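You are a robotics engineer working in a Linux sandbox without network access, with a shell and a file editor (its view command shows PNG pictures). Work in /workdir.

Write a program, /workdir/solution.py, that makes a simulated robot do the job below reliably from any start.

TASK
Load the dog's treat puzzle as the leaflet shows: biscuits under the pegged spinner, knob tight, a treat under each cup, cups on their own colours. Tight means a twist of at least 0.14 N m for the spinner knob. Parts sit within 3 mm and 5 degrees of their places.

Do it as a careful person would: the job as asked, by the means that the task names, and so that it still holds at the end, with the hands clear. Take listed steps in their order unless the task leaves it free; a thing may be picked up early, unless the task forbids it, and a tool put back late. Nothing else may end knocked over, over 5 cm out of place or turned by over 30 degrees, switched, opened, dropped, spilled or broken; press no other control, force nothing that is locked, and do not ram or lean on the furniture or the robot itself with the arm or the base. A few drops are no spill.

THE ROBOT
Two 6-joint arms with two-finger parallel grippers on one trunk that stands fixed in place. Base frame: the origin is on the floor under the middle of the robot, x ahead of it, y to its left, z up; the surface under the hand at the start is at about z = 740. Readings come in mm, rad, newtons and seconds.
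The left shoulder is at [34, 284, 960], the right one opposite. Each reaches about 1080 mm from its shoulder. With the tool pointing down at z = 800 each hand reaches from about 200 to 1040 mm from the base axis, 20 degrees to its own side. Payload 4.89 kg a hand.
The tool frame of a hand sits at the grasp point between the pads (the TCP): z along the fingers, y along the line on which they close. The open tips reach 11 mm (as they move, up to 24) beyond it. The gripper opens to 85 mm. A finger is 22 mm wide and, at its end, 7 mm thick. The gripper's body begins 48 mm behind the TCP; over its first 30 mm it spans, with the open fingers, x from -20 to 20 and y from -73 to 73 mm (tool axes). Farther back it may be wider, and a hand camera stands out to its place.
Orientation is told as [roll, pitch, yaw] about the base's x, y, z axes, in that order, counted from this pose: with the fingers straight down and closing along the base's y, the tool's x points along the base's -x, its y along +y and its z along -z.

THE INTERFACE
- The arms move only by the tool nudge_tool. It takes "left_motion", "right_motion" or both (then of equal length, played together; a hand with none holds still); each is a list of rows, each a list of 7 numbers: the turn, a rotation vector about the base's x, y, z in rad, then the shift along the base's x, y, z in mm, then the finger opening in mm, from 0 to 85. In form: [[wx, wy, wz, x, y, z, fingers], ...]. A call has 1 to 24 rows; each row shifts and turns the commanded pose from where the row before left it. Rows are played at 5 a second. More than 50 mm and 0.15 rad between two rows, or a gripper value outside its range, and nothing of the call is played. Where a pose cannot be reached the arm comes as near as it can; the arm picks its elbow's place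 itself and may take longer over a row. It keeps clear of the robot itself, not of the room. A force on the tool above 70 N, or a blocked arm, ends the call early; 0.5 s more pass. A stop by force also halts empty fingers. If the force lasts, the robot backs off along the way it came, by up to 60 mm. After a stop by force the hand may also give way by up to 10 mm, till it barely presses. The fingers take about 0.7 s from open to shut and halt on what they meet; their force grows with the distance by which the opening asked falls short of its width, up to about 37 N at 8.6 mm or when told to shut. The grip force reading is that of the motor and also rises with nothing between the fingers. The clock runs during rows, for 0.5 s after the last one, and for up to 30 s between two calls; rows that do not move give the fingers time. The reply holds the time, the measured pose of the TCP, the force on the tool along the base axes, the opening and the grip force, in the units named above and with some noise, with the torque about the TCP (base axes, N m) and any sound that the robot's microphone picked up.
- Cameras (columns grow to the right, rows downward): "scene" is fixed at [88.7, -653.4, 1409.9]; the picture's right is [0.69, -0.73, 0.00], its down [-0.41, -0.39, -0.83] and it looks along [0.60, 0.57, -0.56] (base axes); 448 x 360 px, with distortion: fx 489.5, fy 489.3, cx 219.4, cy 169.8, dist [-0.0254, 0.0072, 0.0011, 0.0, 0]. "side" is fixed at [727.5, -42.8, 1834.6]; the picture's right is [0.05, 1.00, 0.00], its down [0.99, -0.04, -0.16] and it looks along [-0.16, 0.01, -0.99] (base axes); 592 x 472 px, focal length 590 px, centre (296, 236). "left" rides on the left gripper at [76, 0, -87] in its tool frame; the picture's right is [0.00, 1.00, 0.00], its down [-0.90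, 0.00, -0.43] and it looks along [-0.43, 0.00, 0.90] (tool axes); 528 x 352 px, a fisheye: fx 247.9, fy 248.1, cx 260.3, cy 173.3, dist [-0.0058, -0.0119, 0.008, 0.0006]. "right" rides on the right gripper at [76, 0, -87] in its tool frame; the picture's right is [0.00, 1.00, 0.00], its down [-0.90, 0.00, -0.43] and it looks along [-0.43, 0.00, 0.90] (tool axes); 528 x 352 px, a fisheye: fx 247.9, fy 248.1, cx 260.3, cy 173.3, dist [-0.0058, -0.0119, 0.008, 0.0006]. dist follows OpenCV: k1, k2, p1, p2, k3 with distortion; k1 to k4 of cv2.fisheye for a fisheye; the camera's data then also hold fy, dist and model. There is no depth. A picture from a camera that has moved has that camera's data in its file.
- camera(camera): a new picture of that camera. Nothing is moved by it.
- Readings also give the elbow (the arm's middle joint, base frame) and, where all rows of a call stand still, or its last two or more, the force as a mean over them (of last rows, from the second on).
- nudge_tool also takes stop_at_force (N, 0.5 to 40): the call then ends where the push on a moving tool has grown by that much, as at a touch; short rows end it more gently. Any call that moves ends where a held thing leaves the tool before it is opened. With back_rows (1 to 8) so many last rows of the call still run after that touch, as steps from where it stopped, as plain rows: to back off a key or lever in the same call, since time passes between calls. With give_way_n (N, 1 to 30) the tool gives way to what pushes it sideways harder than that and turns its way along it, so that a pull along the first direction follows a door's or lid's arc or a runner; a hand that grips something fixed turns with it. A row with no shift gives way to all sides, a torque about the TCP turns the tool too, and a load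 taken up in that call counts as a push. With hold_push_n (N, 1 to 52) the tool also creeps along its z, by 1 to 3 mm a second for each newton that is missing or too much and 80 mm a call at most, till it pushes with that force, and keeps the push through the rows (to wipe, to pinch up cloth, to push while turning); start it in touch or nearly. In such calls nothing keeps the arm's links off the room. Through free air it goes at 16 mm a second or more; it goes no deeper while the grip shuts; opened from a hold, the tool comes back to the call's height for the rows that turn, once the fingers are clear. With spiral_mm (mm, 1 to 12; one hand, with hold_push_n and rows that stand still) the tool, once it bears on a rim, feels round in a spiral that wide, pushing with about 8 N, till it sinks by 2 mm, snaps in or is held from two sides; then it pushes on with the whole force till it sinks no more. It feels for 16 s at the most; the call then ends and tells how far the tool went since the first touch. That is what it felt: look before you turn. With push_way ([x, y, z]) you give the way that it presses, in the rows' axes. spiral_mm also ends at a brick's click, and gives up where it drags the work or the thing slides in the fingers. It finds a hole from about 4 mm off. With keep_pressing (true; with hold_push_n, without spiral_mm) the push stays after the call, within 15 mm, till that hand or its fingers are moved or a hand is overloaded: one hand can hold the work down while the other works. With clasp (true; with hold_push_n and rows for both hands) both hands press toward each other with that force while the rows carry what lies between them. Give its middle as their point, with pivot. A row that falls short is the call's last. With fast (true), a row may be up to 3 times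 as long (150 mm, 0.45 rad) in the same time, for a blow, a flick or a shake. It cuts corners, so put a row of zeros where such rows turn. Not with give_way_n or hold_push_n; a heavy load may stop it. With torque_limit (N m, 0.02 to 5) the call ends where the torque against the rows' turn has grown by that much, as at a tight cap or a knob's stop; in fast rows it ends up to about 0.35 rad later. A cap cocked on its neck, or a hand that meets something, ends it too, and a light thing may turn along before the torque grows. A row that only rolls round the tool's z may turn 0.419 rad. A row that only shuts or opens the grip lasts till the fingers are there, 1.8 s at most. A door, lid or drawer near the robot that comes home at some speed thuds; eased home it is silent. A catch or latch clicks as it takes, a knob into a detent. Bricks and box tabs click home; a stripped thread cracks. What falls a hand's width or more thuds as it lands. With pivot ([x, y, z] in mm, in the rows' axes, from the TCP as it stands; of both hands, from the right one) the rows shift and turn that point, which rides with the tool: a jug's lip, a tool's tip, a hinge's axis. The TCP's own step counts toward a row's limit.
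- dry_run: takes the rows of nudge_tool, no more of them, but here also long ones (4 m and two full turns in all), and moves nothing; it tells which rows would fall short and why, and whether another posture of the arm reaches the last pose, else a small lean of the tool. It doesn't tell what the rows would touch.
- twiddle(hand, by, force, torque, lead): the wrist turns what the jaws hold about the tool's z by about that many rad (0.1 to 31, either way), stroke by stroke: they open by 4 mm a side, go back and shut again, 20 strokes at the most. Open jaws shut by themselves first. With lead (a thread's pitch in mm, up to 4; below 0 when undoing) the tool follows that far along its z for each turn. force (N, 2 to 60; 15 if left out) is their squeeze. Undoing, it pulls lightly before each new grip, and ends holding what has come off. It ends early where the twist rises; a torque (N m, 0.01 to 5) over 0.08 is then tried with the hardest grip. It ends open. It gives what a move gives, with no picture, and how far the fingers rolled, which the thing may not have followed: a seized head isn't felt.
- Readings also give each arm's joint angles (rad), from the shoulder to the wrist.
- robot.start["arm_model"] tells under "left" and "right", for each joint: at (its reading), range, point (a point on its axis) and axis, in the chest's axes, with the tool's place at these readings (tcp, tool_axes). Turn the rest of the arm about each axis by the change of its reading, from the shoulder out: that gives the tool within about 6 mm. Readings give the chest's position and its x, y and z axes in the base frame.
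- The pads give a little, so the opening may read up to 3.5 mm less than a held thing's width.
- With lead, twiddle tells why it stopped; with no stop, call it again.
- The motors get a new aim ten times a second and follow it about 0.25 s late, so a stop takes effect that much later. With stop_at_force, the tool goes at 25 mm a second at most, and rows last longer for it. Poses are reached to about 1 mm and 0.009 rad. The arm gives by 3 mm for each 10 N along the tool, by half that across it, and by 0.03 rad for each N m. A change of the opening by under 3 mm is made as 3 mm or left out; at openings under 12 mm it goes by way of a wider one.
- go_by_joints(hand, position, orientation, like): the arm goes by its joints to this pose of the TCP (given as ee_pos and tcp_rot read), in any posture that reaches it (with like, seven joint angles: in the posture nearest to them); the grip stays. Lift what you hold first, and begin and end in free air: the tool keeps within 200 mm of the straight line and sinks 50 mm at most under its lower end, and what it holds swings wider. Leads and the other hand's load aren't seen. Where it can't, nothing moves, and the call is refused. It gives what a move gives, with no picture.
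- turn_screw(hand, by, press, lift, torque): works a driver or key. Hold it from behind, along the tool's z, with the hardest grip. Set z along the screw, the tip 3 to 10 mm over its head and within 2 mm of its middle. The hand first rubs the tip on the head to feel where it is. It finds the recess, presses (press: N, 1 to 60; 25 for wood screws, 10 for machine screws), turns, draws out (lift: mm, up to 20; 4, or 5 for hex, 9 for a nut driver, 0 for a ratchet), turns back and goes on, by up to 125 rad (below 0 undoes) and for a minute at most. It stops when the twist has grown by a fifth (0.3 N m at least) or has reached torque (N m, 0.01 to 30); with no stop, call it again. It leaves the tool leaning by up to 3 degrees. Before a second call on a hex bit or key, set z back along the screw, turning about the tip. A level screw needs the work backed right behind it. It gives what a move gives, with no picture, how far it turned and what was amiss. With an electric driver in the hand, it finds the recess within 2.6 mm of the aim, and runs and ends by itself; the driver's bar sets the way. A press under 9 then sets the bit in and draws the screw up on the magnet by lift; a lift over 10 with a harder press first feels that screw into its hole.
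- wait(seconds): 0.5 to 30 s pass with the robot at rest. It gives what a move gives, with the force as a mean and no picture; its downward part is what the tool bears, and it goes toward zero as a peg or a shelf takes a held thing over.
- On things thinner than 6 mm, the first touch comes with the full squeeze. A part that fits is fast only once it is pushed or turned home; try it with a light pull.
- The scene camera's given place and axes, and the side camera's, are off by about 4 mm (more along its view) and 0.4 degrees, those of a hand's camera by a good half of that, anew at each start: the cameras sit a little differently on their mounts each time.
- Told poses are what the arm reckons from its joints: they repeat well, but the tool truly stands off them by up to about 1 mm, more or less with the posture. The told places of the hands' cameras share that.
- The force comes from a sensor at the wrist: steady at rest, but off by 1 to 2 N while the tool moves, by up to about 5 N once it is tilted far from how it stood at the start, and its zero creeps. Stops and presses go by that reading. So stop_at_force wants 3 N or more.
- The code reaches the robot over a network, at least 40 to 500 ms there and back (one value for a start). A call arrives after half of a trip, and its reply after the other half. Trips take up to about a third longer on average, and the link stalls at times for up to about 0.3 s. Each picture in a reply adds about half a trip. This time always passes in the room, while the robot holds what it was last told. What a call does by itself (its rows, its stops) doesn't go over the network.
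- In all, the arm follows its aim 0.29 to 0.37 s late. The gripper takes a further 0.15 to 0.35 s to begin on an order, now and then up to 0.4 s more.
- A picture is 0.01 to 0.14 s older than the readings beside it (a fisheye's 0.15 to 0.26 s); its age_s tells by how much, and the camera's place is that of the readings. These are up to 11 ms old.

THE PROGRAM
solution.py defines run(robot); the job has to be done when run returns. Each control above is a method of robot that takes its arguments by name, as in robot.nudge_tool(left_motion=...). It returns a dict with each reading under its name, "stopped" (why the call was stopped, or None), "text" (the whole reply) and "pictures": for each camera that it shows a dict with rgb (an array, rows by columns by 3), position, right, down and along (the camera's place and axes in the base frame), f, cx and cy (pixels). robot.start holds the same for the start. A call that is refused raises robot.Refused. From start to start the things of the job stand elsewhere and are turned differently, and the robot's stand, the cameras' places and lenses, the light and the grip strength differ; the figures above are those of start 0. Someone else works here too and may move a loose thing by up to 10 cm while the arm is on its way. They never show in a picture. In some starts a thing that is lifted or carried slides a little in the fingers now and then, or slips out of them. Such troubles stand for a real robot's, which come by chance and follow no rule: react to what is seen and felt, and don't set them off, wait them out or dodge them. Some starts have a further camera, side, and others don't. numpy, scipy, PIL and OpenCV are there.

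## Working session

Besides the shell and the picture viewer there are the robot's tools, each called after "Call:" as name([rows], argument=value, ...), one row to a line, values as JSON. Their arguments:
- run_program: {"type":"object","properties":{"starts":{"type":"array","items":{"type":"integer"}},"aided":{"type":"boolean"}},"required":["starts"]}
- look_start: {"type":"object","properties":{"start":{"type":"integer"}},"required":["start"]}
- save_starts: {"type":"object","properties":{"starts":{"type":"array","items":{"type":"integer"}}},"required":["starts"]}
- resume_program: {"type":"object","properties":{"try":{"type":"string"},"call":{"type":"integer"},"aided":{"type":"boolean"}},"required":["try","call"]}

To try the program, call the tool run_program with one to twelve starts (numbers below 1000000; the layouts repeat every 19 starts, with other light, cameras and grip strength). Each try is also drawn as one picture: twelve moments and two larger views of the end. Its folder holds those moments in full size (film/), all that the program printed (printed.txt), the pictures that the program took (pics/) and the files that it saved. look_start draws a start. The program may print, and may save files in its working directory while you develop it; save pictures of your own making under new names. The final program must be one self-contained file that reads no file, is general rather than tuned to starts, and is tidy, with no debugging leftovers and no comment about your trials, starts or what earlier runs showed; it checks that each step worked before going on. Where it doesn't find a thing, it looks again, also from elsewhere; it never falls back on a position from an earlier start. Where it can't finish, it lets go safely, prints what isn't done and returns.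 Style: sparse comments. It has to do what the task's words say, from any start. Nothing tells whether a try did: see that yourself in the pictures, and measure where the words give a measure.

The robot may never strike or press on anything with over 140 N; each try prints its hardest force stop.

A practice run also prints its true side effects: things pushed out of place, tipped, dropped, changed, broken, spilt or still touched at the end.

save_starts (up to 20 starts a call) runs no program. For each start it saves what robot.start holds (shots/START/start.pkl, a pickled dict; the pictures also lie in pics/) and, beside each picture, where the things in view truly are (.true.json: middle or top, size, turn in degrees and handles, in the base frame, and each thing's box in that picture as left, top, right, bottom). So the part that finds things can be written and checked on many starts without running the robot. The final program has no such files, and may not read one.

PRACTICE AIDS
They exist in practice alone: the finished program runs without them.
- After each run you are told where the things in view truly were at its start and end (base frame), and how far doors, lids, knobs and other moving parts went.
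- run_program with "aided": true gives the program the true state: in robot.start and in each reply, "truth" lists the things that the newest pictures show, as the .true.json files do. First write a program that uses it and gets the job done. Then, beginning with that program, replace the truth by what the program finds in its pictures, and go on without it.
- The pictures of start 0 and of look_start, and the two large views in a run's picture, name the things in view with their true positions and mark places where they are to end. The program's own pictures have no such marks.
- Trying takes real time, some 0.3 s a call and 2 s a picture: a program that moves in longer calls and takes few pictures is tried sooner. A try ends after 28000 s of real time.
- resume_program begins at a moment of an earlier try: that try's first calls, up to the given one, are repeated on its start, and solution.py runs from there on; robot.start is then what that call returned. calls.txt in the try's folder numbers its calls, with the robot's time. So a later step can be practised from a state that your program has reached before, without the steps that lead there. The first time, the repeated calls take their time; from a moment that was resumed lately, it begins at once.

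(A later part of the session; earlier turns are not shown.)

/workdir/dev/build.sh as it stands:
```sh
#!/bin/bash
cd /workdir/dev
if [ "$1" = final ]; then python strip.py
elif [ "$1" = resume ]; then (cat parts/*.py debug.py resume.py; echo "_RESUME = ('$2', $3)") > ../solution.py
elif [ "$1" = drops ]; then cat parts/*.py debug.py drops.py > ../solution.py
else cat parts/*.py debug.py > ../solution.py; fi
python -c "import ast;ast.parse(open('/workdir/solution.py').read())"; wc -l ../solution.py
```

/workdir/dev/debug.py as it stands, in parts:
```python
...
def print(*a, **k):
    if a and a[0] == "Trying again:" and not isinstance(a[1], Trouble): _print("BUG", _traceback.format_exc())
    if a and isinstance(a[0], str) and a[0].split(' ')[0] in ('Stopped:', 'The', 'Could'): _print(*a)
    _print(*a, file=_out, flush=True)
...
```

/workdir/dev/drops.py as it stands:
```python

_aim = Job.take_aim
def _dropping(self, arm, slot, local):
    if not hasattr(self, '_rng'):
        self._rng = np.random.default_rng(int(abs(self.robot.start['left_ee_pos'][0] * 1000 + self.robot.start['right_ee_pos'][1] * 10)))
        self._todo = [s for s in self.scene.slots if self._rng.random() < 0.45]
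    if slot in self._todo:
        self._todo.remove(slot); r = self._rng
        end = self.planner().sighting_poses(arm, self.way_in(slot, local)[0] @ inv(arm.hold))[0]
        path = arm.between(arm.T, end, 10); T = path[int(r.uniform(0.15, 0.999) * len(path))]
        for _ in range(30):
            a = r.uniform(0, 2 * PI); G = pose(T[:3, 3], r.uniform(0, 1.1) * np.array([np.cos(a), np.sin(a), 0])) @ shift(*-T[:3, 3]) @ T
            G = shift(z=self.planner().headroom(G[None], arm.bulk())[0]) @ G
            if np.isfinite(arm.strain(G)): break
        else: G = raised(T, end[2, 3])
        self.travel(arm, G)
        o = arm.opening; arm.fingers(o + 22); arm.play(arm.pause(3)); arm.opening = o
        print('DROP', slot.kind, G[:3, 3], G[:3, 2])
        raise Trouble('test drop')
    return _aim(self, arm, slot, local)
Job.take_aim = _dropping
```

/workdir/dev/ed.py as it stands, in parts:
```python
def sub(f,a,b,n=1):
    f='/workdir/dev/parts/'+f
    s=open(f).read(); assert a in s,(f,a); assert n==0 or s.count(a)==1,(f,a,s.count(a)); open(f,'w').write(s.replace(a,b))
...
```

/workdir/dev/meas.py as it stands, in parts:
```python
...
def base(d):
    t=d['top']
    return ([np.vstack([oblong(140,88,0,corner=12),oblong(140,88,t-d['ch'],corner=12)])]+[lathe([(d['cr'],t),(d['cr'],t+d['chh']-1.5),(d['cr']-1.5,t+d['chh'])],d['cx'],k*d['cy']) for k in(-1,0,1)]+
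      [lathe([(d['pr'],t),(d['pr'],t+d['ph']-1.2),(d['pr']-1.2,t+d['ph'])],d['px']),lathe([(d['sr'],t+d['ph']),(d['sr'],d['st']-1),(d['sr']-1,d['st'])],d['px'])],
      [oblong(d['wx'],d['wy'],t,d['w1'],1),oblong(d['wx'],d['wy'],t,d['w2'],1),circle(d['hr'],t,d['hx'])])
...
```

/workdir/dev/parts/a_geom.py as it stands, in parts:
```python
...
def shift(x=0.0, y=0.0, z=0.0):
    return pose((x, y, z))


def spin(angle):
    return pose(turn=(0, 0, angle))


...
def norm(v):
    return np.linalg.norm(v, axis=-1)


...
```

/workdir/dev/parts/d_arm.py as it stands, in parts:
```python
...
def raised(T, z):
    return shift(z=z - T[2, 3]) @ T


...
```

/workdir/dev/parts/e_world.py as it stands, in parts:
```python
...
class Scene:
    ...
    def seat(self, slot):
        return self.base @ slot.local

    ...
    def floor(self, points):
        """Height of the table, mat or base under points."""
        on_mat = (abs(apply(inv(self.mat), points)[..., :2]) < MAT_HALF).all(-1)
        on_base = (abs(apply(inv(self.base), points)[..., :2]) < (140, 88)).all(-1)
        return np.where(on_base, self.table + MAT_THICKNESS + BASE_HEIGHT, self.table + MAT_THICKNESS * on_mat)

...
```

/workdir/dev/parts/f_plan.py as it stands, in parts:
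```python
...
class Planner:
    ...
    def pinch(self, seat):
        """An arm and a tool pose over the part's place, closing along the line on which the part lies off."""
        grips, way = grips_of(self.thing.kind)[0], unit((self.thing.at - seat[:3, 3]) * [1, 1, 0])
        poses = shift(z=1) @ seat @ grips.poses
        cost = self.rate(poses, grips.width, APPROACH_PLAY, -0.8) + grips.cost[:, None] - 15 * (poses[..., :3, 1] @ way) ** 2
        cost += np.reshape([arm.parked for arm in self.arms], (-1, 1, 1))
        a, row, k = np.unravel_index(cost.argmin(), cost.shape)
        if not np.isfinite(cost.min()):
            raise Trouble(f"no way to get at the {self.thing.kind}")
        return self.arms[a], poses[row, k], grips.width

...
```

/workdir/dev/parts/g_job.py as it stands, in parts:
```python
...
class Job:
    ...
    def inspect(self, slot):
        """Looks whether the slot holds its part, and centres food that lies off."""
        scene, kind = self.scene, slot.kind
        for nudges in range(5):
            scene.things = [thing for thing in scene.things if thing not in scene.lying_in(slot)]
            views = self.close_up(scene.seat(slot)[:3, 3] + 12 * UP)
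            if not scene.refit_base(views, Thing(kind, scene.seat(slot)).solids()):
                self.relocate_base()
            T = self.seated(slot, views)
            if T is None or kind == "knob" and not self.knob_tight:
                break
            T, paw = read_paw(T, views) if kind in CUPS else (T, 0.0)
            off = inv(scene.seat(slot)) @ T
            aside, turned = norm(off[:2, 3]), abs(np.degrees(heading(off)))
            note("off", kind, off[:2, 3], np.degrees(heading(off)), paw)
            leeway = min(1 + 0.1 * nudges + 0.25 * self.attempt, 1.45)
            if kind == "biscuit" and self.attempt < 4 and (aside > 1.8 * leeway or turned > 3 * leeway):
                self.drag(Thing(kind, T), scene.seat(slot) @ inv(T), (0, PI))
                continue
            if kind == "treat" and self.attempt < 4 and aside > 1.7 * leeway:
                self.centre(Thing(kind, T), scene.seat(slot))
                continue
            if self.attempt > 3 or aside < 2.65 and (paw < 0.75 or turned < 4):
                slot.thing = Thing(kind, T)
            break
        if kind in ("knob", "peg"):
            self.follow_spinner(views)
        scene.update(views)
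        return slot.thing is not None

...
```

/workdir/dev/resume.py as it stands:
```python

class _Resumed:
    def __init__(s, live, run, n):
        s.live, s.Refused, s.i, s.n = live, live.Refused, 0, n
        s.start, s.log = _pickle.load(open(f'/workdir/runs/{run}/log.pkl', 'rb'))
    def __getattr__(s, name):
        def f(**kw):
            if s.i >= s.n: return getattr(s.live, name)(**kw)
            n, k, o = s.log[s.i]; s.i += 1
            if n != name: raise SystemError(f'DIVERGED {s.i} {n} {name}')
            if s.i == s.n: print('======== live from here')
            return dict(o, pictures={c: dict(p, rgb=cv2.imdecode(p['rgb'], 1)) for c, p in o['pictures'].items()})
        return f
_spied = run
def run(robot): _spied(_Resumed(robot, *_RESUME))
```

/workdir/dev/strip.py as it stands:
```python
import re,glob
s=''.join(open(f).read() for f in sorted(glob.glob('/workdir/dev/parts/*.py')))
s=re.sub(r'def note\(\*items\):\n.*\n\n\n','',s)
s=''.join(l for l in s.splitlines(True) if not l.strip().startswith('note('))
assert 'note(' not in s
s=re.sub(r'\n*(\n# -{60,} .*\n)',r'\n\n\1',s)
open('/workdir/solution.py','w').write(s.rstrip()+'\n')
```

```bash
cd /workdir/dev; cat > /tmp/e.py <<'EOF'
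from ed import *
sub('parts/f_plan.py', '''        poses = shift(z=1) @ seat @ grips.poses
''', '''        height = self.scene.floor(seat[None, :3, 3])[0] - self.thing.shape.points[:, 2].min()
        poses = raised(seat, height + 1) @ grips.poses
''')
sub('parts/g_job.py', 'aside > 1.7 * leeway', 'aside > 1.5 * leeway')
EOF
cat ed.py; PYTHONPATH=. python /tmp/e.py; grep -n "leeway" parts/g_job.py; grep -n "height + 1" parts/f_plan.py; ./build.sh
```

```text
def sub(f,a,b,n=1):
    f='/workdir/dev/parts/'+f
    s=open(f).read(); assert a in s,(f,a); assert n==0 or s.count(a)==1,(f,a,s.count(a)); open(f,'w').write(s.replace(a,b))
def between(f,a,b,new):
    f='/workdir/dev/parts/'+f
    s=open(f).read(); i=s.index(a); j=s.index(b,i) if b else len(s); open(f,'w').write(s[:i]+new+s[j:])
393:            leeway = min(1 + 0.1 * nudges + 0.25 * self.attempt, 1.45)
394:            if kind == "biscuit" and self.attempt < 4 and (aside > 1.8 * leeway or turned > 3 * leeway):
397:            if kind == "treat" and self.attempt < 4 and aside > 1.7 * leeway:
1633 ../solution.pyTraceback (most recent call last):
  File "/tmp/e.py", line 2, in <module>
    sub('parts/f_plan.py', '''        poses = shift(z=1) @ seat @ grips.poses
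    ~~~^^^^^^^^^^^^^^^^^^^^^^^^^^^^^^^^^^^^^^^^^^^^^^^^^^^^^^^^^^^^^^^^^^^^^^
    ''', '''        height = self.scene.floor(seat[None, :3, 3])[0] - self.thing.shape.points[:, 2].min()
    ^^^^^^^^^^^^^^^^^^^^^^^^^^^^^^^^^^^^^^^^^^^^^^^^^^^^^^^^^^^^^^^^^^^^^^^^^^^^^^^^^^^^^^^^^^^^^^^^^^^^^
            poses = raised(seat, height + 1) @ grips.poses
            ^^^^^^^^^^^^^^^^^^^^^^^^^^^^^^^^^^^^^^^^^^^^^^
    ''')
    ^^^^
  File "/workdir/dev/ed.py", line 3, in sub
    s=open(f).read(); assert a in s,(f,a); assert n==0 or s.count(a)==1,(f,a,s.count(a)); open(f,'w').write(s.replace(a,b))
      ~~~~^^^
FileNotFoundError: [Errno 2] No such file or directory: '/workdir/dev/parts/parts/f_plan.py'
```

```bash
cd /workdir/dev; sed -i "s#'parts/#'#" /tmp/e.py; PYTHONPATH=. python /tmp/e.py; grep -n "leeway" parts/g_job.py; grep -n "height + 1" parts/f_plan.py; ./build.sh
```

```text
393:            leeway = min(1 + 0.1 * nudges + 0.25 * self.attempt, 1.45)
394:            if kind == "biscuit" and self.attempt < 4 and (aside > 1.8 * leeway or turned > 3 * leeway):
397:            if kind == "treat" and self.attempt < 4 and aside > 1.5 * leeway:
155:        poses = raised(seat, height + 1) @ grips.poses
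1634 ../solution.py
```

```bash
cd /workdir; dev/build.sh final; grep -nE "note\(|pickle|open\(" solution.py; cp solution.py dev/final_v2.py
```

```text
1573 ../solution.py
```

Call:
run_program(starts=[81,82,83,84,85,86,87,88,89,90,91,92])

```text
start 81: the program ran to its end; ended at 1553 s after 652 calls; force stops 0; side effects: none; picture: runs/036_start81/film.png
truly, at the start (base frame, mm): treat puzzle base middle [790.0, 47.0, 775.0], turned -90.0 degrees; bone biscuit middle [633.0, 206.0, 755.0], turned -136.0 degrees; bone biscuit middle [704.0, 403.0, 756.0], turned 11.0 degrees; bone spinner middle [738.0, 283.0, 755.0], turned -102.0 degrees; lock peg middle [917.0, -99.0, 772.0], turned 0.0 degrees; round treat middle [915.0, -58.0, 756.0], turned -34.0 degrees; red paw cup middle [797.0, -310.0, 766.0], turned 60.0 degrees; round treat middle [621.0, 118.0, 750.0], turned -89.0 degrees; orange paw cup middle [778.0, -157.0, 766.0], turned 96.0 degrees; round treat middle [875.0, -296.0, 756.0], turned 49.0 degrees; blue paw cup middle [652.0, -273.0, 766.0], turned 32.0 degrees; spinner knob middle [916.0, 19.0, 759.0], turned 155.0 degrees; grey feeding mat middle [780.0, 47.0, 754.0], turned -90.0 degrees
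truly, at the end (base frame, mm): treat puzzle base middle [790.0, 48.0, 775.0], turned -90.0 degrees; bone biscuit middle [790.0, 144.0, 766.0], turned 178.0 degrees; bone biscuit middle [790.0, 32.0, 766.0], turned -1.0 degrees; bone spinner middle [790.0, 87.0, 783.0], turned 91.0 degrees; lock peg middle [790.0, 55.0, 787.0], turned 80.0 degrees; round treat middle [844.0, -51.0, 784.0], turned -40.0 degrees; red paw cup middle [735.0, -50.0, 794.0], turned -90.0 degrees; round treat middle [734.0, -49.0, 784.0], turned 162.0 degrees; orange paw cup middle [789.0, -50.0, 794.0], turned -91.0 degrees; round treat middle [788.0, -50.0, 784.0], turned 84.0 degrees; blue paw cup middle [844.0, -50.0, 794.0], turned -89.0 degrees; spinner knob middle [790.0, 88.0, 802.0], turned -148.0 degrees
truly, parts that move: brown carton front bottom flap turns from 90 (shut) to 0 (open) degrees: 0 at the start, 0 to 0 on the way, 0 at the end; brown carton left bottom flap turns from 90 (shut) to 0 (open) degrees: 0 at the start, 0 to 0 on the way, 0 at the end; brown carton back bottom flap turns from 90 (shut) to 0 (open) degrees: 0 at the start, 0 to 0 on the way, 0 at the end
Trying again: the treat stays behind
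Trying again: the treat stays behind
Trying again: the treat did not come up
Trying again: the treat slipped out
Trying again: right arm: stopped in row 5 (right hand): the held thing left the tool; the commanded pose is now the measured one
Trying again: the blue has moved
Trying again: the orange has slid in the fingers
Trying again: the orange has slid in the fingers
The puzzle is loaded.

start 82: the program ran to its end; ended at 872 s after 431 calls; force stops 0; side effects: none; picture: runs/036_start82/film.png
truly, at the start (base frame, mm): treat puzzle base middle [789.0, 68.0, 775.0], turned -90.0 degrees; bone biscuit middle [734.0, 442.0, 756.0], turned 25.0 degrees; bone biscuit middle [808.0, 253.0, 756.0], turned -29.0 degrees; bone spinner middle [900.0, 385.0, 755.0], turned -136.0 degrees; lock peg middle [750.0, -118.0, 772.0], turned 140.0 degrees; round treat middle [867.0, -292.0, 756.0], turned 135.0 degrees; red paw cup middle [919.0, -248.0, 766.0], turned -6.0 degrees; round treat middle [658.0, -88.0, 756.0], turned 114.0 degrees; orange paw cup middle [804.0, -128.0, 766.0], turned 79.0 degrees; round treat middle [805.0, -242.0, 756.0], turned -42.0 degrees; blue paw cup middle [620.0, 87.0, 763.0], turned 81.0 degrees; spinner knob middle [673.0, 391.0, 759.0], turned 32.0 degrees; grey feeding mat middle [779.0, 68.0, 754.0], turned -90.0 degrees
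truly, at the end (base frame, mm): treat puzzle base middle [789.0, 68.0, 775.0], turned -90.0 degrees; bone biscuit middle [790.0, 53.0, 766.0], turned -1.0 degrees; bone biscuit middle [790.0, 164.0, 766.0], turned 180.0 degrees; bone spinner middle [790.0, 108.0, 783.0], turned 90.0 degrees; lock peg middle [789.0, 76.0, 787.0], turned -143.0 degrees; round treat middle [734.0, -29.0, 784.0], turned 111.0 degrees; red paw cup middle [734.0, -30.0, 794.0], turned -91.0 degrees; round treat middle [843.0, -30.0, 784.0], turned 108.0 degrees; orange paw cup middle [788.0, -30.0, 794.0], turned -90.0 degrees; round treat middle [788.0, -29.0, 784.0], turned -32.0 degrees; blue paw cup middle [844.0, -30.0, 794.0], turned -89.0 degrees; spinner knob middle [790.0, 108.0, 802.0], turned 20.0 degrees
Trying again: the spinner slipped out
Trying again: the treat has slid in the fingers
Trying again: right arm: stopped in row 7 (right hand): the held thing left the tool; the commanded pose is now the measured one
The puzzle is loaded.

start 83: the program ran to its end; ended at 757 s after 325 calls; force stops 0; side effects: none; picture: runs/036_start83/film.png
truly, at the start (base frame, mm): treat puzzle base middle [742.0, -85.0, 775.0], turned -91.0 degrees; bone biscuit middle [636.0, 288.0, 756.0], turned -15.0 degrees; bone biscuit middle [720.0, 154.0, 756.0], turned -142.0 degrees; bone spinner middle [806.0, 224.0, 755.0], turned 94.0 degrees; lock peg middle [590.0, -180.0, 772.0], turned 136.0 degrees; round treat middle [823.0, -404.0, 756.0], turned 180.0 degrees; red paw cup middle [859.0, -290.0, 766.0], turned 82.0 degrees; round treat middle [586.0, -402.0, 756.0], turned 135.0 degrees; orange paw cup middle [772.0, -317.0, 766.0], turned 5.0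 degrees; round treat middle [736.0, -438.0, 756.0], turned -87.0 degrees; blue paw cup middle [639.0, -264.0, 766.0], turned -86.0 degrees; spinner knob middle [692.0, 92.0, 759.0], turned 77.0 degrees; grey feeding mat middle [732.0, -85.0, 754.0], turned -91.0 degrees
truly, at the end (base frame, mm): treat puzzle base middle [742.0, -85.0, 775.0], turned -91.0 degrees; bone biscuit middle [743.0, 10.0, 766.0], turned 179.0 degrees; bone spinner middle [743.0, -45.0, 783.0], turned 90.0 degrees; lock peg middle [743.0, -77.0, 787.0], turned -139.0 degrees; round treat middle [795.0, -183.0, 784.0], turned -162.0 degrees; red paw cup middle [687.0, -182.0, 794.0], turned -90.0 degrees; round treat middle [686.0, -183.0, 784.0], turned 162.0 degrees; orange paw cup middle [741.0, -184.0, 794.0], turned -91.0 degrees; round treat middle [740.0, -182.0, 784.0], turned -64.0 degrees; blue paw cup middle [796.0, -183.0, 794.0], turned -90.0 degrees; spinner knob middle [743.0, -45.0, 802.0], turned 79.0 degrees
The puzzle is loaded.

start 84: the program ran to its end; ended at 735 s after 334 calls; force stops 0; side effects: none; picture: runs/036_start84/film.png
truly, at the start (base frame, mm): treat puzzle base middle [792.0, -4.0, 775.0], turned -175.0 degrees; bone biscuit middle [702.0, 212.0, 756.0], turned 58.0 degrees; bone biscuit middle [678.0, 302.0, 754.0], turned -108.0 degrees; bone spinner middle [929.0, 274.0, 755.0], turned -102.0 degrees; lock peg middle [952.0, -306.0, 772.0], turned -31.0 degrees; round treat middle [694.0, -128.0, 756.0], turned 177.0 degrees; red paw cup middle [881.0, -205.0, 766.0], turned 0.0 degrees; round treat middle [883.0, -419.0, 756.0], turned 9.0 degrees; orange paw cup middle [829.0, -330.0, 766.0], turned 161.0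 degrees; round treat middle [885.0, -365.0, 756.0], turned 144.0 degrees; blue paw cup middle [680.0, -427.0, 762.0], turned -69.0 degrees; spinner knob middle [794.0, 289.0, 759.0], turned 144.0 degrees
truly, at the end (base frame, mm): treat puzzle base middle [792.0, -4.0, 775.0], turned -175.0 degrees; bone biscuit middle [887.0, 5.0, 766.0], turned 94.0 degrees; bone biscuit middle [775.0, -5.0, 766.0], turned -85.0 degrees; bone spinner middle [832.0, 0.0, 783.0], turned -175.0 degrees; lock peg middle [801.0, -3.0, 787.0], turned -19.0 degrees; round treat middle [699.0, -70.0, 784.0], turned 110.0 degrees; red paw cup middle [690.0, 41.0, 794.0], turned -176.0 degrees; round treat middle [689.0, 41.0, 784.0], turned 31.0 degrees; orange paw cup middle [695.0, -13.0, 794.0], turned -175.0 degrees; round treat middle [694.0, -14.0, 784.0], turned 174.0 degrees; blue paw cup middle [699.0, -69.0, 794.0], turned -175.0 degrees; spinner knob middle [832.0, -1.0, 802.0], turned 81.0 degrees
The puzzle is loaded.

start 85: the program ran to its end; ended at 702 s after 332 calls; force stops 0; side effects: none; picture: runs/036_start85/film.png
truly, at the start (base frame, mm): treat puzzle base middle [797.0, 26.0, 775.0], turned -89.0 degrees; bone biscuit middle [652.0, 182.0, 756.0], turned -70.0 degrees; bone biscuit middle [630.0, 251.0, 753.0], turned -125.0 degrees; bone spinner middle [774.0, 347.0, 755.0], turned 156.0 degrees; lock peg middle [654.0, -22.0, 772.0], turned -41.0 degrees; round treat middle [825.0, -240.0, 756.0], turned 110.0 degrees; red paw cup middle [654.0, -295.0, 766.0], turned 56.0 degrees; round treat middle [854.0, -303.0, 756.0], turned -23.0 degrees; orange paw cup middle [925.0, -239.0, 766.0], turned -54.0 degrees; round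 treat middle [732.0, -165.0, 756.0], turned 77.0 degrees; blue paw cup middle [634.0, 30.0, 764.0], turned 11.0 degrees; spinner knob middle [729.0, 242.0, 759.0], turned -129.0 degrees; grey feeding mat middle [787.0, 26.0, 754.0], turned -89.0 degrees
truly, at the end (base frame, mm): treat puzzle base middle [797.0, 26.0, 775.0], turned -89.0 degrees; bone biscuit middle [795.0, 122.0, 766.0], turned -179.0 degrees; bone biscuit middle [797.0, 9.0, 766.0], turned 179.0 degrees; bone spinner middle [797.0, 66.0, 783.0], turned 91.0 degrees; lock peg middle [797.0, 34.0, 787.0], turned -90.0 degrees; round treat middle [799.0, -73.0, 784.0], turned 116.0 degrees; red paw cup middle [744.0, -73.0, 794.0], turned -88.0 degrees; round treat middle [743.0, -73.0, 784.0], turned -13.0 degrees; orange paw cup middle [798.0, -71.0, 794.0], turned -88.0 degrees; round treat middle [853.0, -73.0, 784.0], turned 88.0 degrees; blue paw cup middle [854.0, -71.0, 794.0], turned -89.0 degrees; spinner knob middle [796.0, 66.0, 802.0], turned 162.0 degrees
The puzzle is loaded.

start 86: the program ran to its end; ended at 730 s after 312 calls; force stops 0; side effects: none; picture: runs/036_start86/film.png
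truly, at the start (base frame, mm): treat puzzle base middle [790.0, 10.0, 775.0], turned -90.0 degrees; bone biscuit middle [888.0, 273.0, 756.0], turned -83.0 degrees; bone biscuit middle [629.0, 296.0, 754.0], turned 115.0 degrees; bone spinner middle [825.0, 272.0, 755.0], turned -90.0 degrees; lock peg middle [628.0, -310.0, 764.0], turned 168.0 degrees; round treat middle [641.0, -357.0, 756.0], turned 140.0 degrees; red paw cup middle [758.0, -272.0, 766.0], turned -147.0 degrees; round treat middle [638.0, 16.0, 756.0], turned 30.0 degrees; orange paw cup middle [627.0, -156.0, 764.0], turned -110.0 degrees; round treat middle [839.0, -359.0, 756.0], turned 115.0 degrees; blue paw cup middle [830.0, -307.0, 766.0], turned -93.0 degrees; spinner knob middle [720.0, 364.0, 759.0], turned -50.0 degrees; grey feeding mat middle [780.0, 10.0, 754.0], turned -90.0 degrees
truly, at the end (base frame, mm): treat puzzle base middle [790.0, 10.0, 775.0], turned -90.0 degrees; bone biscuit middle [789.0, 105.0, 766.0], turned -180.0 degrees; bone biscuit middle [790.0, -7.0, 766.0], turned -1.0 degrees; bone spinner middle [791.0, 49.0, 783.0], turned -90.0 degrees; lock peg middle [791.0, 18.0, 787.0], turned -101.0 degrees; round treat middle [735.0, -88.0, 784.0], turned 166.0 degrees; red paw cup middle [735.0, -87.0, 794.0], turned -91.0 degrees; round treat middle [847.0, -88.0, 784.0], turned 26.0 degrees; orange paw cup middle [790.0, -88.0, 794.0], turned -90.0 degrees; round treat middle [789.0, -87.0, 784.0], turned -177.0 degrees; blue paw cup middle [845.0, -89.0, 794.0], turned -91.0 degrees; spinner knob middle [790.0, 50.0, 802.0], turned -122.0 degrees
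The puzzle is loaded.

start 87: the program ran to its end; ended at 790 s after 347 calls; force stops 0; side effects: none; picture: runs/036_start87/film.png
truly, at the start (base frame, mm): treat puzzle base middle [787.0, -98.0, 775.0], turned -92.0 degrees; bone biscuit middle [646.0, 175.0, 756.0], turned 139.0 degrees; bone biscuit middle [745.0, 174.0, 756.0], turned 24.0 degrees; bone spinner middle [832.0, 207.0, 755.0], turned -93.0 degrees; lock peg middle [817.0, -410.0, 772.0], turned 97.0 degrees; round treat middle [893.0, -403.0, 756.0], turned -140.0 degrees; red paw cup middle [850.0, -471.0, 766.0], turned 52.0 degrees; round treat middle [641.0, -410.0, 756.0], turned 38.0 degrees; orange paw cup middle [893.0, -351.0, 766.0], turned 72.0 degrees; round treat middle [727.0, -452.0, 756.0], turned -15.0 degrees; blue paw cup middle [653.0, -216.0, 766.0], turned -27.0 degrees; spinner knob middle [911.0, 182.0, 759.0], turned 103.0 degrees; grey feeding mat middle [777.0, -97.0, 754.0], turned -92.0 degrees
truly, at the end (base frame, mm): treat puzzle base middle [787.0, -98.0, 775.0], turned -92.0 degrees; bone biscuit middle [787.0, -114.0, 766.0], turned 176.0 degrees; bone biscuit middle [791.0, 0.0, 766.0], turned -2.0 degrees; bone spinner middle [789.0, -58.0, 783.0], turned -92.0 degrees; lock peg middle [788.0, -90.0, 787.0], turned -170.0 degrees; round treat middle [838.0, -198.0, 784.0], turned -66.0 degrees; red paw cup middle [729.0, -194.0, 794.0], turned -93.0 degrees; round treat middle [783.0, -195.0, 784.0], turned 69.0 degrees; orange paw cup middle [783.0, -197.0, 794.0], turned -93.0 degrees; round treat middle [728.0, -194.0, 784.0], turned 16.0 degrees; blue paw cup middle [838.0, -198.0, 794.0], turned -91.0 degrees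; spinner knob middle [788.0, -58.0, 802.0], turned 29.0 degrees
The puzzle is loaded.

start 88: the program ran to its end; ended at 944 s after 363 calls; force stops 0; side effects: none; picture: runs/036_start88/film.png
truly, at the start (base frame, mm): treat puzzle base middle [690.0, 10.0, 775.0], turned -90.0 degrees; bone biscuit middle [709.0, 189.0, 756.0], turned -38.0 degrees; bone biscuit middle [540.0, 372.0, 756.0], turned -54.0 degrees; bone spinner middle [820.0, 307.0, 755.0], turned 174.0 degrees; lock peg middle [808.0, 87.0, 772.0], turned -38.0 degrees; round treat middle [677.0, -178.0, 756.0], turned -62.0 degrees; red paw cup middle [684.0, -248.0, 766.0], turned 81.0 degrees; round treat middle [605.0, -338.0, 756.0], turned 31.0 degrees; orange paw cup middle [525.0, -260.0, 764.0], turned 151.0 degrees; round treat middle [757.0, -328.0, 756.0], turned 61.0 degrees; blue paw cup middle [526.0, -1.0, 764.0], turned -109.0 degrees; spinner knob middle [550.0, 131.0, 759.0], turned -30.0 degrees; grey feeding mat middle [680.0, 10.0, 754.0], turned -90.0 degrees
truly, at the end (base frame, mm): treat puzzle base middle [690.0, 10.0, 775.0], turned -90.0 degrees; bone biscuit middle [690.0, 107.0, 766.0], turned 180.0 degrees; bone biscuit middle [691.0, -6.0, 766.0], turned -180.0 degrees; bone spinner middle [689.0, 51.0, 783.0], turned 90.0 degrees; lock peg middle [689.0, 18.0, 787.0], turned -118.0 degrees; round treat middle [745.0, -88.0, 784.0], turned -59.0 degrees; red paw cup middle [635.0, -89.0, 794.0], turned -89.0 degrees; round treat middle [634.0, -88.0, 784.0], turned 49.0 degrees; orange paw cup middle [689.0, -88.0, 794.0], turned -90.0 degrees; round treat middle [690.0, -88.0, 784.0], turned 79.0 degrees; blue paw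 cup middle [746.0, -87.0, 794.0], turned -91.0 degrees; spinner knob middle [689.0, 50.0, 802.0], turned -73.0 degrees
Trying again: the knob has moved
The puzzle is loaded.

start 89: the program ran to its end; ended at 889 s after 371 calls; force stops 0; side effects: none; picture: runs/036_start89/film.png
truly, at the start (base frame, mm): treat puzzle base middle [792.0, -68.0, 775.0], turned -89.0 degrees; bone biscuit middle [687.0, 201.0, 756.0], turned 46.0 degrees; bone biscuit middle [698.0, 265.0, 756.0], turned 47.0 degrees; bone spinner middle [877.0, 241.0, 755.0], turned 28.0 degrees; lock peg middle [648.0, -270.0, 772.0], turned 35.0 degrees; round treat middle [727.0, -441.0, 756.0], turned 66.0 degrees; red paw cup middle [825.0, -395.0, 766.0], turned 28.0 degrees; round treat middle [622.0, -53.0, 750.0], turned -88.0 degrees; orange paw cup middle [891.0, -376.0, 766.0], turned 86.0 degrees; round treat middle [738.0, -279.0, 756.0], turned -28.0 degrees; blue paw cup middle [671.0, -443.0, 766.0], turned 105.0 degrees; spinner knob middle [661.0, -3.0, 759.0], turned 114.0 degrees; grey feeding mat middle [782.0, -68.0, 754.0], turned -89.0 degrees
truly, at the end (base frame, mm): treat puzzle base middle [792.0, -68.0, 775.0], turned -89.0 degrees; bone biscuit middle [790.0, 27.0, 766.0], turned 0.0 degrees; bone biscuit middle [793.0, -84.0, 766.0], turned 1.0 degrees; bone spinner middle [791.0, -28.0, 783.0], turned -89.0 degrees; lock peg middle [792.0, -60.0, 787.0], turned 125.0 degrees; round treat middle [849.0, -164.0, 784.0], turned 45.0 degrees; red paw cup middle [739.0, -167.0, 794.0], turned -89.0 degrees; round treat middle [739.0, -167.0, 784.0], turned -40.0 degrees; orange paw cup middle [793.0, -166.0, 794.0], turned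 -89.0 degrees; round treat middle [793.0, -165.0, 784.0], turned -19.0 degrees; blue paw cup middle [849.0, -164.0, 794.0], turned -89.0 degrees; spinner knob middle [791.0, -28.0, 802.0], turned 172.0 degrees
Trying again: the treat slipped out
The puzzle is loaded.

start 90: the program ran to its end; ended at 869 s after 329 calls; force stops 0; side effects: none; picture: runs/036_start90/film.png
truly, at the start (base frame, mm): treat puzzle base middle [690.0, -90.0, 775.0], turned -90.0 degrees; bone biscuit middle [791.0, 114.0, 756.0], turned 97.0 degrees; bone biscuit middle [618.0, 237.0, 756.0], turned -33.0 degrees; bone spinner middle [735.0, 234.0, 755.0], turned -128.0 degrees; lock peg middle [759.0, -312.0, 772.0], turned -104.0 degrees; round treat middle [821.0, -192.0, 756.0], turned 19.0 degrees; red paw cup middle [623.0, -321.0, 766.0], turned 105.0 degrees; round treat middle [596.0, -483.0, 750.0], turned -1.0 degrees; orange paw cup middle [752.0, -415.0, 766.0], turned 96.0 degrees; round treat middle [561.0, -115.0, 756.0], turned -113.0 degrees; blue paw cup middle [550.0, -195.0, 766.0], turned 91.0 degrees; spinner knob middle [571.0, 177.0, 759.0], turned 45.0 degrees; grey feeding mat middle [680.0, -90.0, 754.0], turned -90.0 degrees
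truly, at the end (base frame, mm): treat puzzle base middle [690.0, -90.0, 775.0], turned -90.0 degrees; bone biscuit middle [689.0, 5.0, 766.0], turned 0.0 degrees; bone biscuit middle [689.0, -107.0, 766.0], turned 178.0 degrees; bone spinner middle [690.0, -50.0, 783.0], turned 90.0 degrees; lock peg middle [690.0, -83.0, 787.0], turned -7.0 degrees; round treat middle [744.0, -188.0, 784.0], turned 39.0 degrees; red paw cup middle [635.0, -188.0, 794.0], turned -89.0 degrees; round treat middle [635.0, -188.0, 784.0], turned 24.0 degrees; orange paw cup middle [690.0, -188.0, 794.0], turned -91.0 degrees; round treat middle [690.0, -188.0, 784.0], turned -123.0 degrees; blue paw cup middle [745.0, -188.0, 794.0], turned -89.0 degrees; spinner knob middle [690.0, -50.0, 802.0], turned -50.0 degrees
The puzzle is loaded.

start 91: the program ran to its end; ended at 775 s after 335 calls; force stops 0; side effects: none; picture: runs/036_start91/film.png
truly, at the start (base frame, mm): treat puzzle base middle [840.0, 10.0, 775.0], turned -90.0 degrees; bone biscuit middle [750.0, 377.0, 756.0], turned -71.0 degrees; bone biscuit middle [966.0, 111.0, 756.0], turned 59.0 degrees; bone spinner middle [877.0, 361.0, 755.0], turned 122.0 degrees; lock peg middle [761.0, -175.0, 772.0], turned -62.0 degrees; round treat middle [668.0, 17.0, 750.0], turned 96.0 degrees; red paw cup middle [872.0, -337.0, 766.0], turned -19.0 degrees; round treat middle [704.0, -139.0, 756.0], turned 157.0 degrees; orange paw cup middle [698.0, -187.0, 766.0], turned -89.0 degrees; round treat middle [772.0, -358.0, 756.0], turned -166.0 degrees; blue paw cup middle [672.0, -329.0, 763.0], turned -161.0 degrees; spinner knob middle [837.0, 193.0, 759.0], turned 60.0 degrees; grey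 feeding mat middle [830.0, 10.0, 754.0], turned -90.0 degrees
truly, at the end (base frame, mm): treat puzzle base middle [840.0, 10.0, 775.0], turned -90.0 degrees; bone biscuit middle [840.0, -4.0, 766.0], turned 179.0 degrees; bone biscuit middle [840.0, 107.0, 766.0], turned 2.0 degrees; bone spinner middle [840.0, 49.0, 783.0], turned 90.0 degrees; lock peg middle [840.0, 17.0, 787.0], turned 15.0 degrees; round treat middle [840.0, -87.0, 784.0], turned 133.0 degrees; red paw cup middle [786.0, -89.0, 794.0], turned -89.0 degrees; round treat middle [895.0, -88.0, 784.0], turned 102.0 degrees; orange paw cup middle [840.0, -88.0, 794.0], turned -89.0 degrees; round treat middle [785.0, -89.0, 784.0], turned -139.0 degrees; blue paw cup middle [895.0, -88.0, 794.0], turned -90.0 degrees; spinner knob middle [840.0, 50.0, 802.0], turned 35.0 degrees
The puzzle is loaded.

start 92: the program ran to its end; ended at 1049 s after 406 calls; force stops 0; side effects: none; picture: runs/036_start92/film.png
truly, at the start (base frame, mm): treat puzzle base middle [790.0, 10.0, 775.0], turned -90.0 degrees; bone biscuit middle [645.0, -8.0, 756.0], turned 32.0 degrees; bone biscuit middle [615.0, 228.0, 750.0], turned 77.0 degrees; bone spinner middle [838.0, 309.0, 755.0], turned -79.0 degrees; lock peg middle [902.0, -242.0, 772.0], turned 25.0 degrees; round treat middle [746.0, -169.0, 756.0], turned 162.0 degrees; red paw cup middle [725.0, -363.0, 766.0], turned -121.0 degrees; round treat middle [653.0, -321.0, 756.0], turned 160.0 degrees; orange paw cup middle [824.0, -190.0, 766.0], turned 36.0 degrees; round treat middle [670.0, -86.0, 756.0], turned -32.0 degrees; blue paw cup middle [869.0, -360.0, 766.0], turned -46.0 degrees; spinner knob middle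 [918.0, 19.0, 759.0], turned 98.0 degrees; grey feeding mat middle [780.0, 10.0, 754.0], turned -90.0 degrees
truly, at the end (base frame, mm): treat puzzle base middle [790.0, 10.0, 775.0], turned -90.0 degrees; bone biscuit middle [791.0, 106.0, 766.0], turned 0.0 degrees; bone biscuit middle [789.0, -6.0, 766.0], turned -3.0 degrees; bone spinner middle [790.0, 50.0, 783.0], turned -90.0 degrees; lock peg middle [790.0, 17.0, 787.0], turned 109.0 degrees; round treat middle [845.0, -88.0, 784.0], turned -178.0 degrees; red paw cup middle [735.0, -87.0, 794.0], turned -90.0 degrees; round treat middle [789.0, -89.0, 784.0], turned 124.0 degrees; orange paw cup middle [790.0, -88.0, 794.0], turned -90.0 degrees; round treat middle [735.0, -88.0, 784.0], turned 9.0 degrees; blue paw cup middle [845.0, -87.0, 794.0], turned -89.0 degrees; spinner knob middle [790.0, 50.0, 802.0], turned 36.0 degrees
Trying again: the treat slipped out
The puzzle is loaded.
```

```bash
cd /workdir; ls runs/036_start83 runs/036_start83/film; ls runs/036_start83/pics | wc -l; cat dev/fin.py; cat dev/t38.py; cmp solution.py dev/final_v2.py && echo same
```

```text
runs/036_start83:
calls.txt
film
film.png
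pics
printed.txt
solution.py

runs/036_start83/film:
00_0s.png
01_24s.png
02_54s.png
03_91s.png
04_115s.png
05_150s.png
06_192s.png
07_238s.png
08_401s.png
09_506s.png
10_626s.png
11_757s.png
196
"""Views of a run of the final build, from its saved pictures."""
from off import *
import json,re
MOUNT=np.eye(4); MOUNT[:3,:3]=np.array([[0,1,0],[-0.9025,0,-0.4307],[-0.4307,0,0.9025]]).T; MOUNT[:3,3]=LENS
class Shot: pass
def load(run):
    out=[]
    for f in sorted(glob.glob(f'/workdir/runs/{run}/pics/*.png')):
        m=re.match(r'(\d+)_(left|right)',os.path.basename(f))
        if not m or int(m[1])==0: continue
        s=Shot(); s.i,s.hand=int(m[1]),m[2]; s.pic={k:np.array(v) if isinstance(v,list) else v for k,v in json.load(open(f[:-3]+'json')).items()}; s.f=f
        C=np.eye(4); C[:3,:3]=np.array([s.pic[k] for k in ('right','down','along')]).T; C[:3,3]=s.pic['position']; s.T=C@inv(MOUNT); out.append(s)
    return sorted(out,key=lambda s:s.i)
def view(s,cams,w=85.,tweak=None):
    rgb=cv2.imread(s.f)[:,:,::-1]
    s.v=View(dict(s.pic,rgb=tweak(rgb,s.hand) if tweak else rgb),cams[s.hand],s.T,w); return s.v
def fshots(run,tweak=None,second=10):
    out=load(run); cams={h:Camera() for h in HANDS}; sc=Scene()
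    sv=[view(s,cams,85.,tweak) for s in out[:6]]; sc.find_fixtures(sv); sc.refine_fixtures(sv,sc.base[2,3]); sc.cal={}; near=[]
    for h in ('right','left'):
        S=[s for s in out[6:] if s.hand==h and s.T[2,3]<985][:4]
        if len(S)<4: continue
        vs=[view(s,cams,85.,tweak) for s in S]; near+=vs
        B,q=fit(sc.base_shape,raised(sc.base,776),vs,FLAT,(10,6,3,2,1.5,1.5),calibrate=True); sc.base=B; sc.cal[h]=round(q,2)
    sc.refine_fixtures(sv+near,776); sc.lay_out_slots(near)
    return sc,out,cams,sv
if __name__=='__main__':
    import sys
    sc,out,cams,sv=fshots(sys.argv[1]); print(sc.cal,[c.gain for c in cams.values()],sc.base[:3,3]); sc.update(sv); print(len(sc.things))
"""Treats in their collars: offset and the collar's inner radius, from the inspection pictures of a final-build run."""
from fin import *
import sys,off
off.note=lambda *a:None
ims=[]
for run in sys.argv[1:]:
    sc,out,cams,sv=fshots(run); res={}
    for a,b in zip(out[14:],out[15:]):
        if b.i-a.i!=2 or a.hand!=b.hand: continue
        for k,slot in enumerate(sc.slots[5:8]):
            seat=sc.seat(slot); C=[s.T@MOUNT for s in (a,b)]; mid=(C[0][:3,3]+C[1][:3,3])/2
            if abs((seat[:3,3]-mid)@C[0][:3,0])>8 or norm(seat[:3,3]-mid)>260 or k in res: continue
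            vs=[view(s,cams) for s in (a,b)]
            B,qb=fit(sc.base_shape,sc.base,vs,(30,30,.5)+FLAT[3:],(8,4,2,1.5),covers=Thing('treat',seat).solids()); seat=B@slot.local
            T,q=fit(SHAPES['treat'],seat,vs,FLAT,(5,3,2,1.5),ground=sc.ground(loose=False))
            if q>.5 and qb>.5:
                res[k]=(T[:2,3]-seat[:2,3]).round(1),round(norm(T[:2,3]-seat[:2,3]),1)
                if res[k][1]>1.8: ims+=[crop(v,seat[:3,3],28,4) for v in vs]
    print(run,[(k,v[0].tolist(),float(v[1])) for k,v in res.items()],flush=True)
if ims: cv2.imwrite(f'/workdir/v/{sys.argv[1]}.png',np.vstack([np.hstack((ims+[0*ims[0]]*6)[i:i+6]) for i in range(0,len(ims),6)]))
same
```

View /workdir/runs/036_start83/film.png

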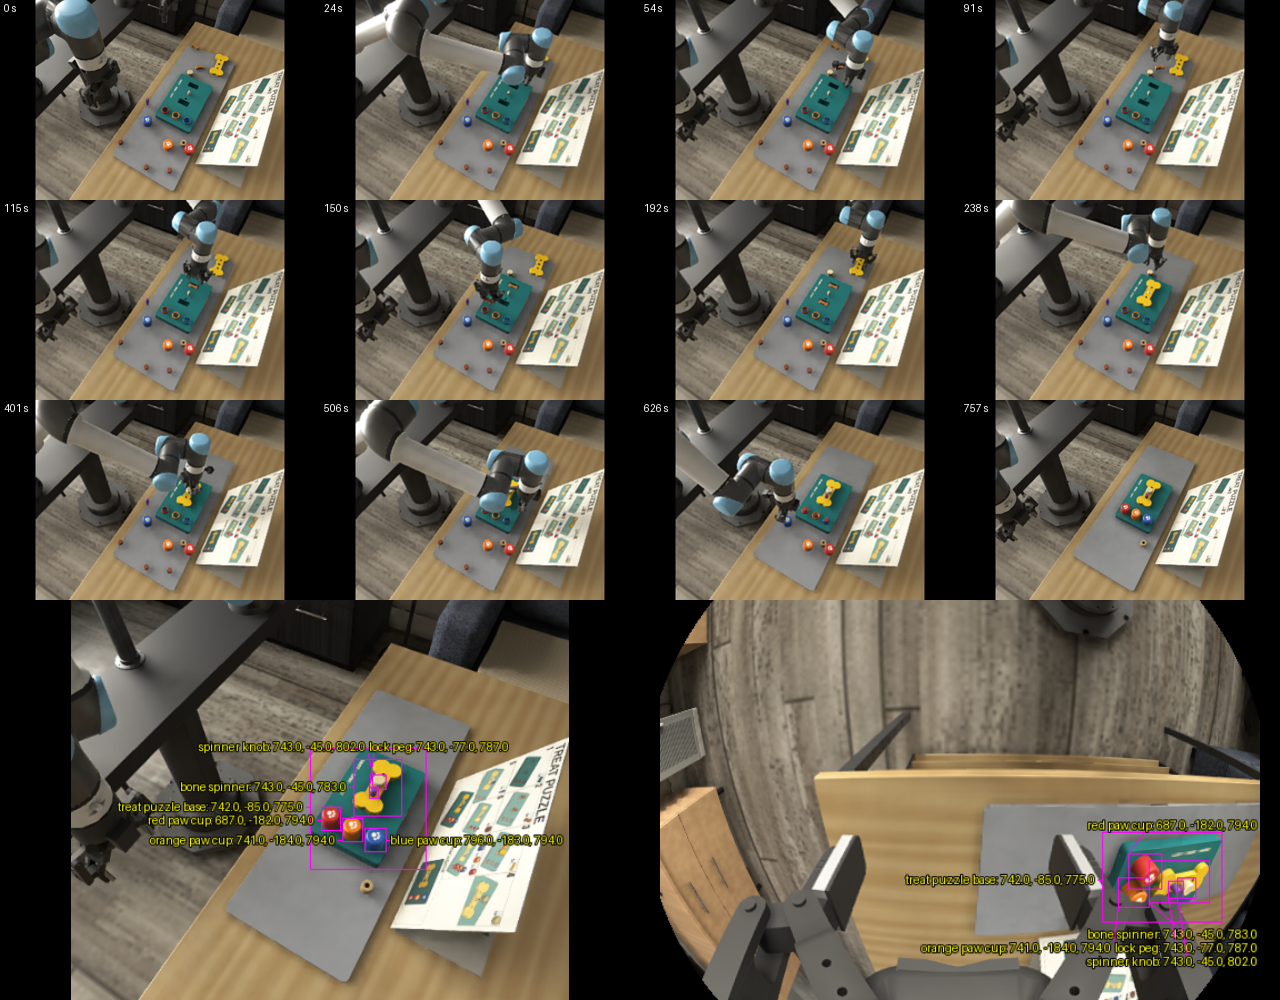

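```bash
cd /workdir/dev; cat > ends.py <<'EOF'
"""End states as told by the runs: base x y yaw | biscuits (x y yaw) | spinner | peg | knob | treats | cups red orange blue."""
import numpy as np,sys
def check(name,base,bis,spin,peg,knob,treats,cups):
    a=np.radians(base[2]); R=np.array([[np.cos(a),-np.sin(a)],[np.sin(a),np.cos(a)]]); W=lambda p:np.array(base[:2])+R@p
    d=lambda q,ps:round(min(np.linalg.norm(np.array(q[:2])-W(np.array(p,float))) for p in ps),1)
    w=lambda x,p:abs((x+p/2)%p-p/2)
    col=[(98,-55),(98,0),(98,55)]
    print(name,'bis',[(float(d(b,[(-96,0),(16,0)])),w(b[2]-base[2]-90,180)) for b in bis],'spin',(float(d(spin,[(-40,0)])),w(spin[2]-base[2],180)),'peg',d(peg,[(-8,0)]),'knob',d(knob,[(-40,0)]),
          'treats',[float(d(t,col)) for t in treats],'cups',[(float(d(c,[p])),w(c[2]-base[2],360)) for c,p in zip(cups,col)])
if __name__=='__main__':
    check(81,(790,48,-90),[(790,144,178),(790,32,-1)],(790,87,91),(790,55),(790,88),[(844,-51),(734,-49),(788,-50)],[(735,-50,-90),(789,-50,-91),(844,-50,-89)])
    check(82,(789,68,-90),[(790,53,-1),(790,164,180)],(790,108,90),(789,76),(790,108),[(734,-29),(843,-30),(788,-29)],[(734,-30,-91),(788,-30,-90),(844,-30,-89)])
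    check(83,(742,-85,-91),[(743,10,179)],(743,-45,90),(743,-77),(743,-45),[(795,-183),(686,-183),(740,-182)],[(687,-182,-90),(741,-184,-91),(796,-183,-90)])
    check(84,(792,-4,-175),[(887,5,94),(775,-5,-85)],(832,0,-175),(801,-3),(832,-1),[(699,-70),(689,41),(694,-14)],[(690,41,-176),(695,-13,-175),(699,-69,-175)])
    check(85,(797,26,-89),[(795,122,-179),(797,9,179)],(797,66,91),(797,34),(796,66),[(799,-73),(743,-73),(853,-73)],[(744,-73,-88),(798,-71,-88),(854,-71,-89)])
    check(86,(790,10,-90),[(789,105,-180),(790,-7,-1)],(791,49,-90),(791,18),(790,50),[(735,-88),(847,-88),(789,-87)],[(735,-87,-91),(790,-88,-90),(845,-89,-91)])
    check(87,(787,-98,-92),[(787,-114,176),(791,0,-2)],(789,-58,-92),(788,-90),(788,-58),[(838,-198),(783,-195),(728,-194)],[(729,-194,-93),(783,-197,-93),(838,-198,-91)])
    check(88,(690,10,-90),[(690,107,180),(691,-6,-180)],(689,51,90),(689,18),(689,50),[(745,-88),(634,-88),(690,-88)],[(635,-89,-89),(689,-88,-90),(746,-87,-91)])
    check(89,(792,-68,-89),[(790,27,0),(793,-84,1)],(791,-28,-89),(792,-60),(791,-28),[(849,-164),(739,-167),(793,-165)],[(739,-167,-89),(793,-166,-89),(849,-164,-89)])
    check(90,(690,-90,-90),[(689,5,0),(689,-107,178)],(690,-50,90),(690,-83),(690,-50),[(744,-188),(635,-188),(690,-188)],[(635,-188,-89),(690,-188,-91),(745,-188,-89)])
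    check(91,(840,10,-90),[(840,-4,179),(840,107,2)],(840,49,90),(840,17),(840,50),[(840,-87),(895,-88),(785,-89)],[(786,-89,-89),(840,-88,-89),(895,-88,-90)])
    check(92,(790,10,-90),[(791,106,0),(789,-6,-3)],(790,50,-90),(790,17),(790,50),[(845,-88),(789,-89),(735,-88)],[(735,-87,-90),(790,-88,-90),(845,-87,-89)])
EOF
python ends.py; cd ..; for s in 81 82 83 84 85 86 87 88 89 90 91 92; do echo -n "$s: "; grep -c twiddle runs/036_start$s/calls.txt; done; grep twiddle runs/036_start81/calls.txt | cut -c1-400; head -5 runs/036_start81/calls.txt | cut -c1-300
```

```text
81 bis [(0.0, 2.0), (0.0, 1.0)] spin (1.0, 1.0) peg 1.0 knob 0.0 treats [1.4, 1.4, 2.0] cups [(0.0, 0.0), (1.0, 1.0), (1.0, 1.0)]
82 bis [(1.4, 1.0), (1.0, 0.0)] spin (1.0, 0.0) peg 0.0 knob 1.0 treats [1.0, 1.0, 1.4] cups [(0.0, 1.0), (1.0, 0.0), (0.0, 1.0)]
83 bis [(1.2, 0.0)] spin (0.3, 1.0) peg 0.9 knob 0.3 treats [1.0, 1.2, 1.0] cups [(1.7, 1.0), (1.2, 0.0), (1.2, 1.0)]
84 bis [(0.9, 1.0), (1.1, 0.0)] spin (0.5, 0.0) peg 1.1 knob 0.5 treats [2.7, 1.4, 1.5] cups [(1.3, 1.0), (0.8, 0.0), (1.7, 0.0)]
85 bis [(0.3, 0.0), (1.0, 2.0)] spin (0.7, 0.0) peg 0.1 knob 0.3 treats [1.1, 0.7, 2.1] cups [(0.3, 1.0), (1.2, 1.0), (0.3, 0.0)]
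86 bis [(1.4, 0.0), (1.0, 1.0)] spin (1.4, 0.0) peg 1.0 knob 0.0 treats [0.0, 2.0, 1.4] cups [(1.0, 1.0), (0.0, 0.0), (1.0, 1.0)]
87 bis [(0.6, 2.0), (2.2, 0.0)] spin (0.6, 0.0) peg 0.7 knob 0.4 treats [0.6, 1.1, 0.6] cups [(0.4, 1.0), (1.2, 1.0), (0.6, 1.0)]
88 bis [(1.0, 0.0), (1.0, 0.0)] spin (1.4, 0.0) peg 1.0 knob 1.0 treats [0.0, 1.0, 0.0] cups [(1.0, 1.0), (1.0, 0.0), (1.4, 1.0)]
89 bis [(1.0, 1.0), (0.7, 0.0)] spin (0.3, 0.0) peg 0.1 knob 0.3 treats [1.1, 0.3, 1.2] cups [(0.3, 0.0), (0.7, 0.0), (1.1, 0.0)]
90 bis [(1.4, 0.0), (1.4, 2.0)] spin (0.0, 0.0) peg 1.0 knob 0.0 treats [1.0, 0.0, 0.0] cups [(0.0, 1.0), (0.0, 1.0), (0.0, 1.0)]
91 bis [(2.0, 1.0), (1.0, 2.0)] spin (1.0, 0.0) peg 1.0 knob 0.0 treats [1.0, 0.0, 1.0] cups [(1.4, 1.0), (0.0, 1.0), (0.0, 0.0)]
92 bis [(1.0, 0.0), (1.0, 3.0)] spin (0.0, 0.0) peg 1.0 knob 0.0 treats [0.0, 1.4, 0.0] cups [(1.0, 0.0), (0.0, 0.0), (1.0, 1.0)]
81: 3
82: 3
83: 3
84: 3
85: 3
86: 3
87: 3
88: 3
89: 3
90: 3
91: 3
92: 3
156 420.2 s twiddle
157 486.6 s twiddle
158 513.2 s twiddle
1 2.1 s nudge_tool
2 3.8 s nudge_tool
3 4.3 s camera
4 6.4 s nudge_tool
5 6.9 s camera
```

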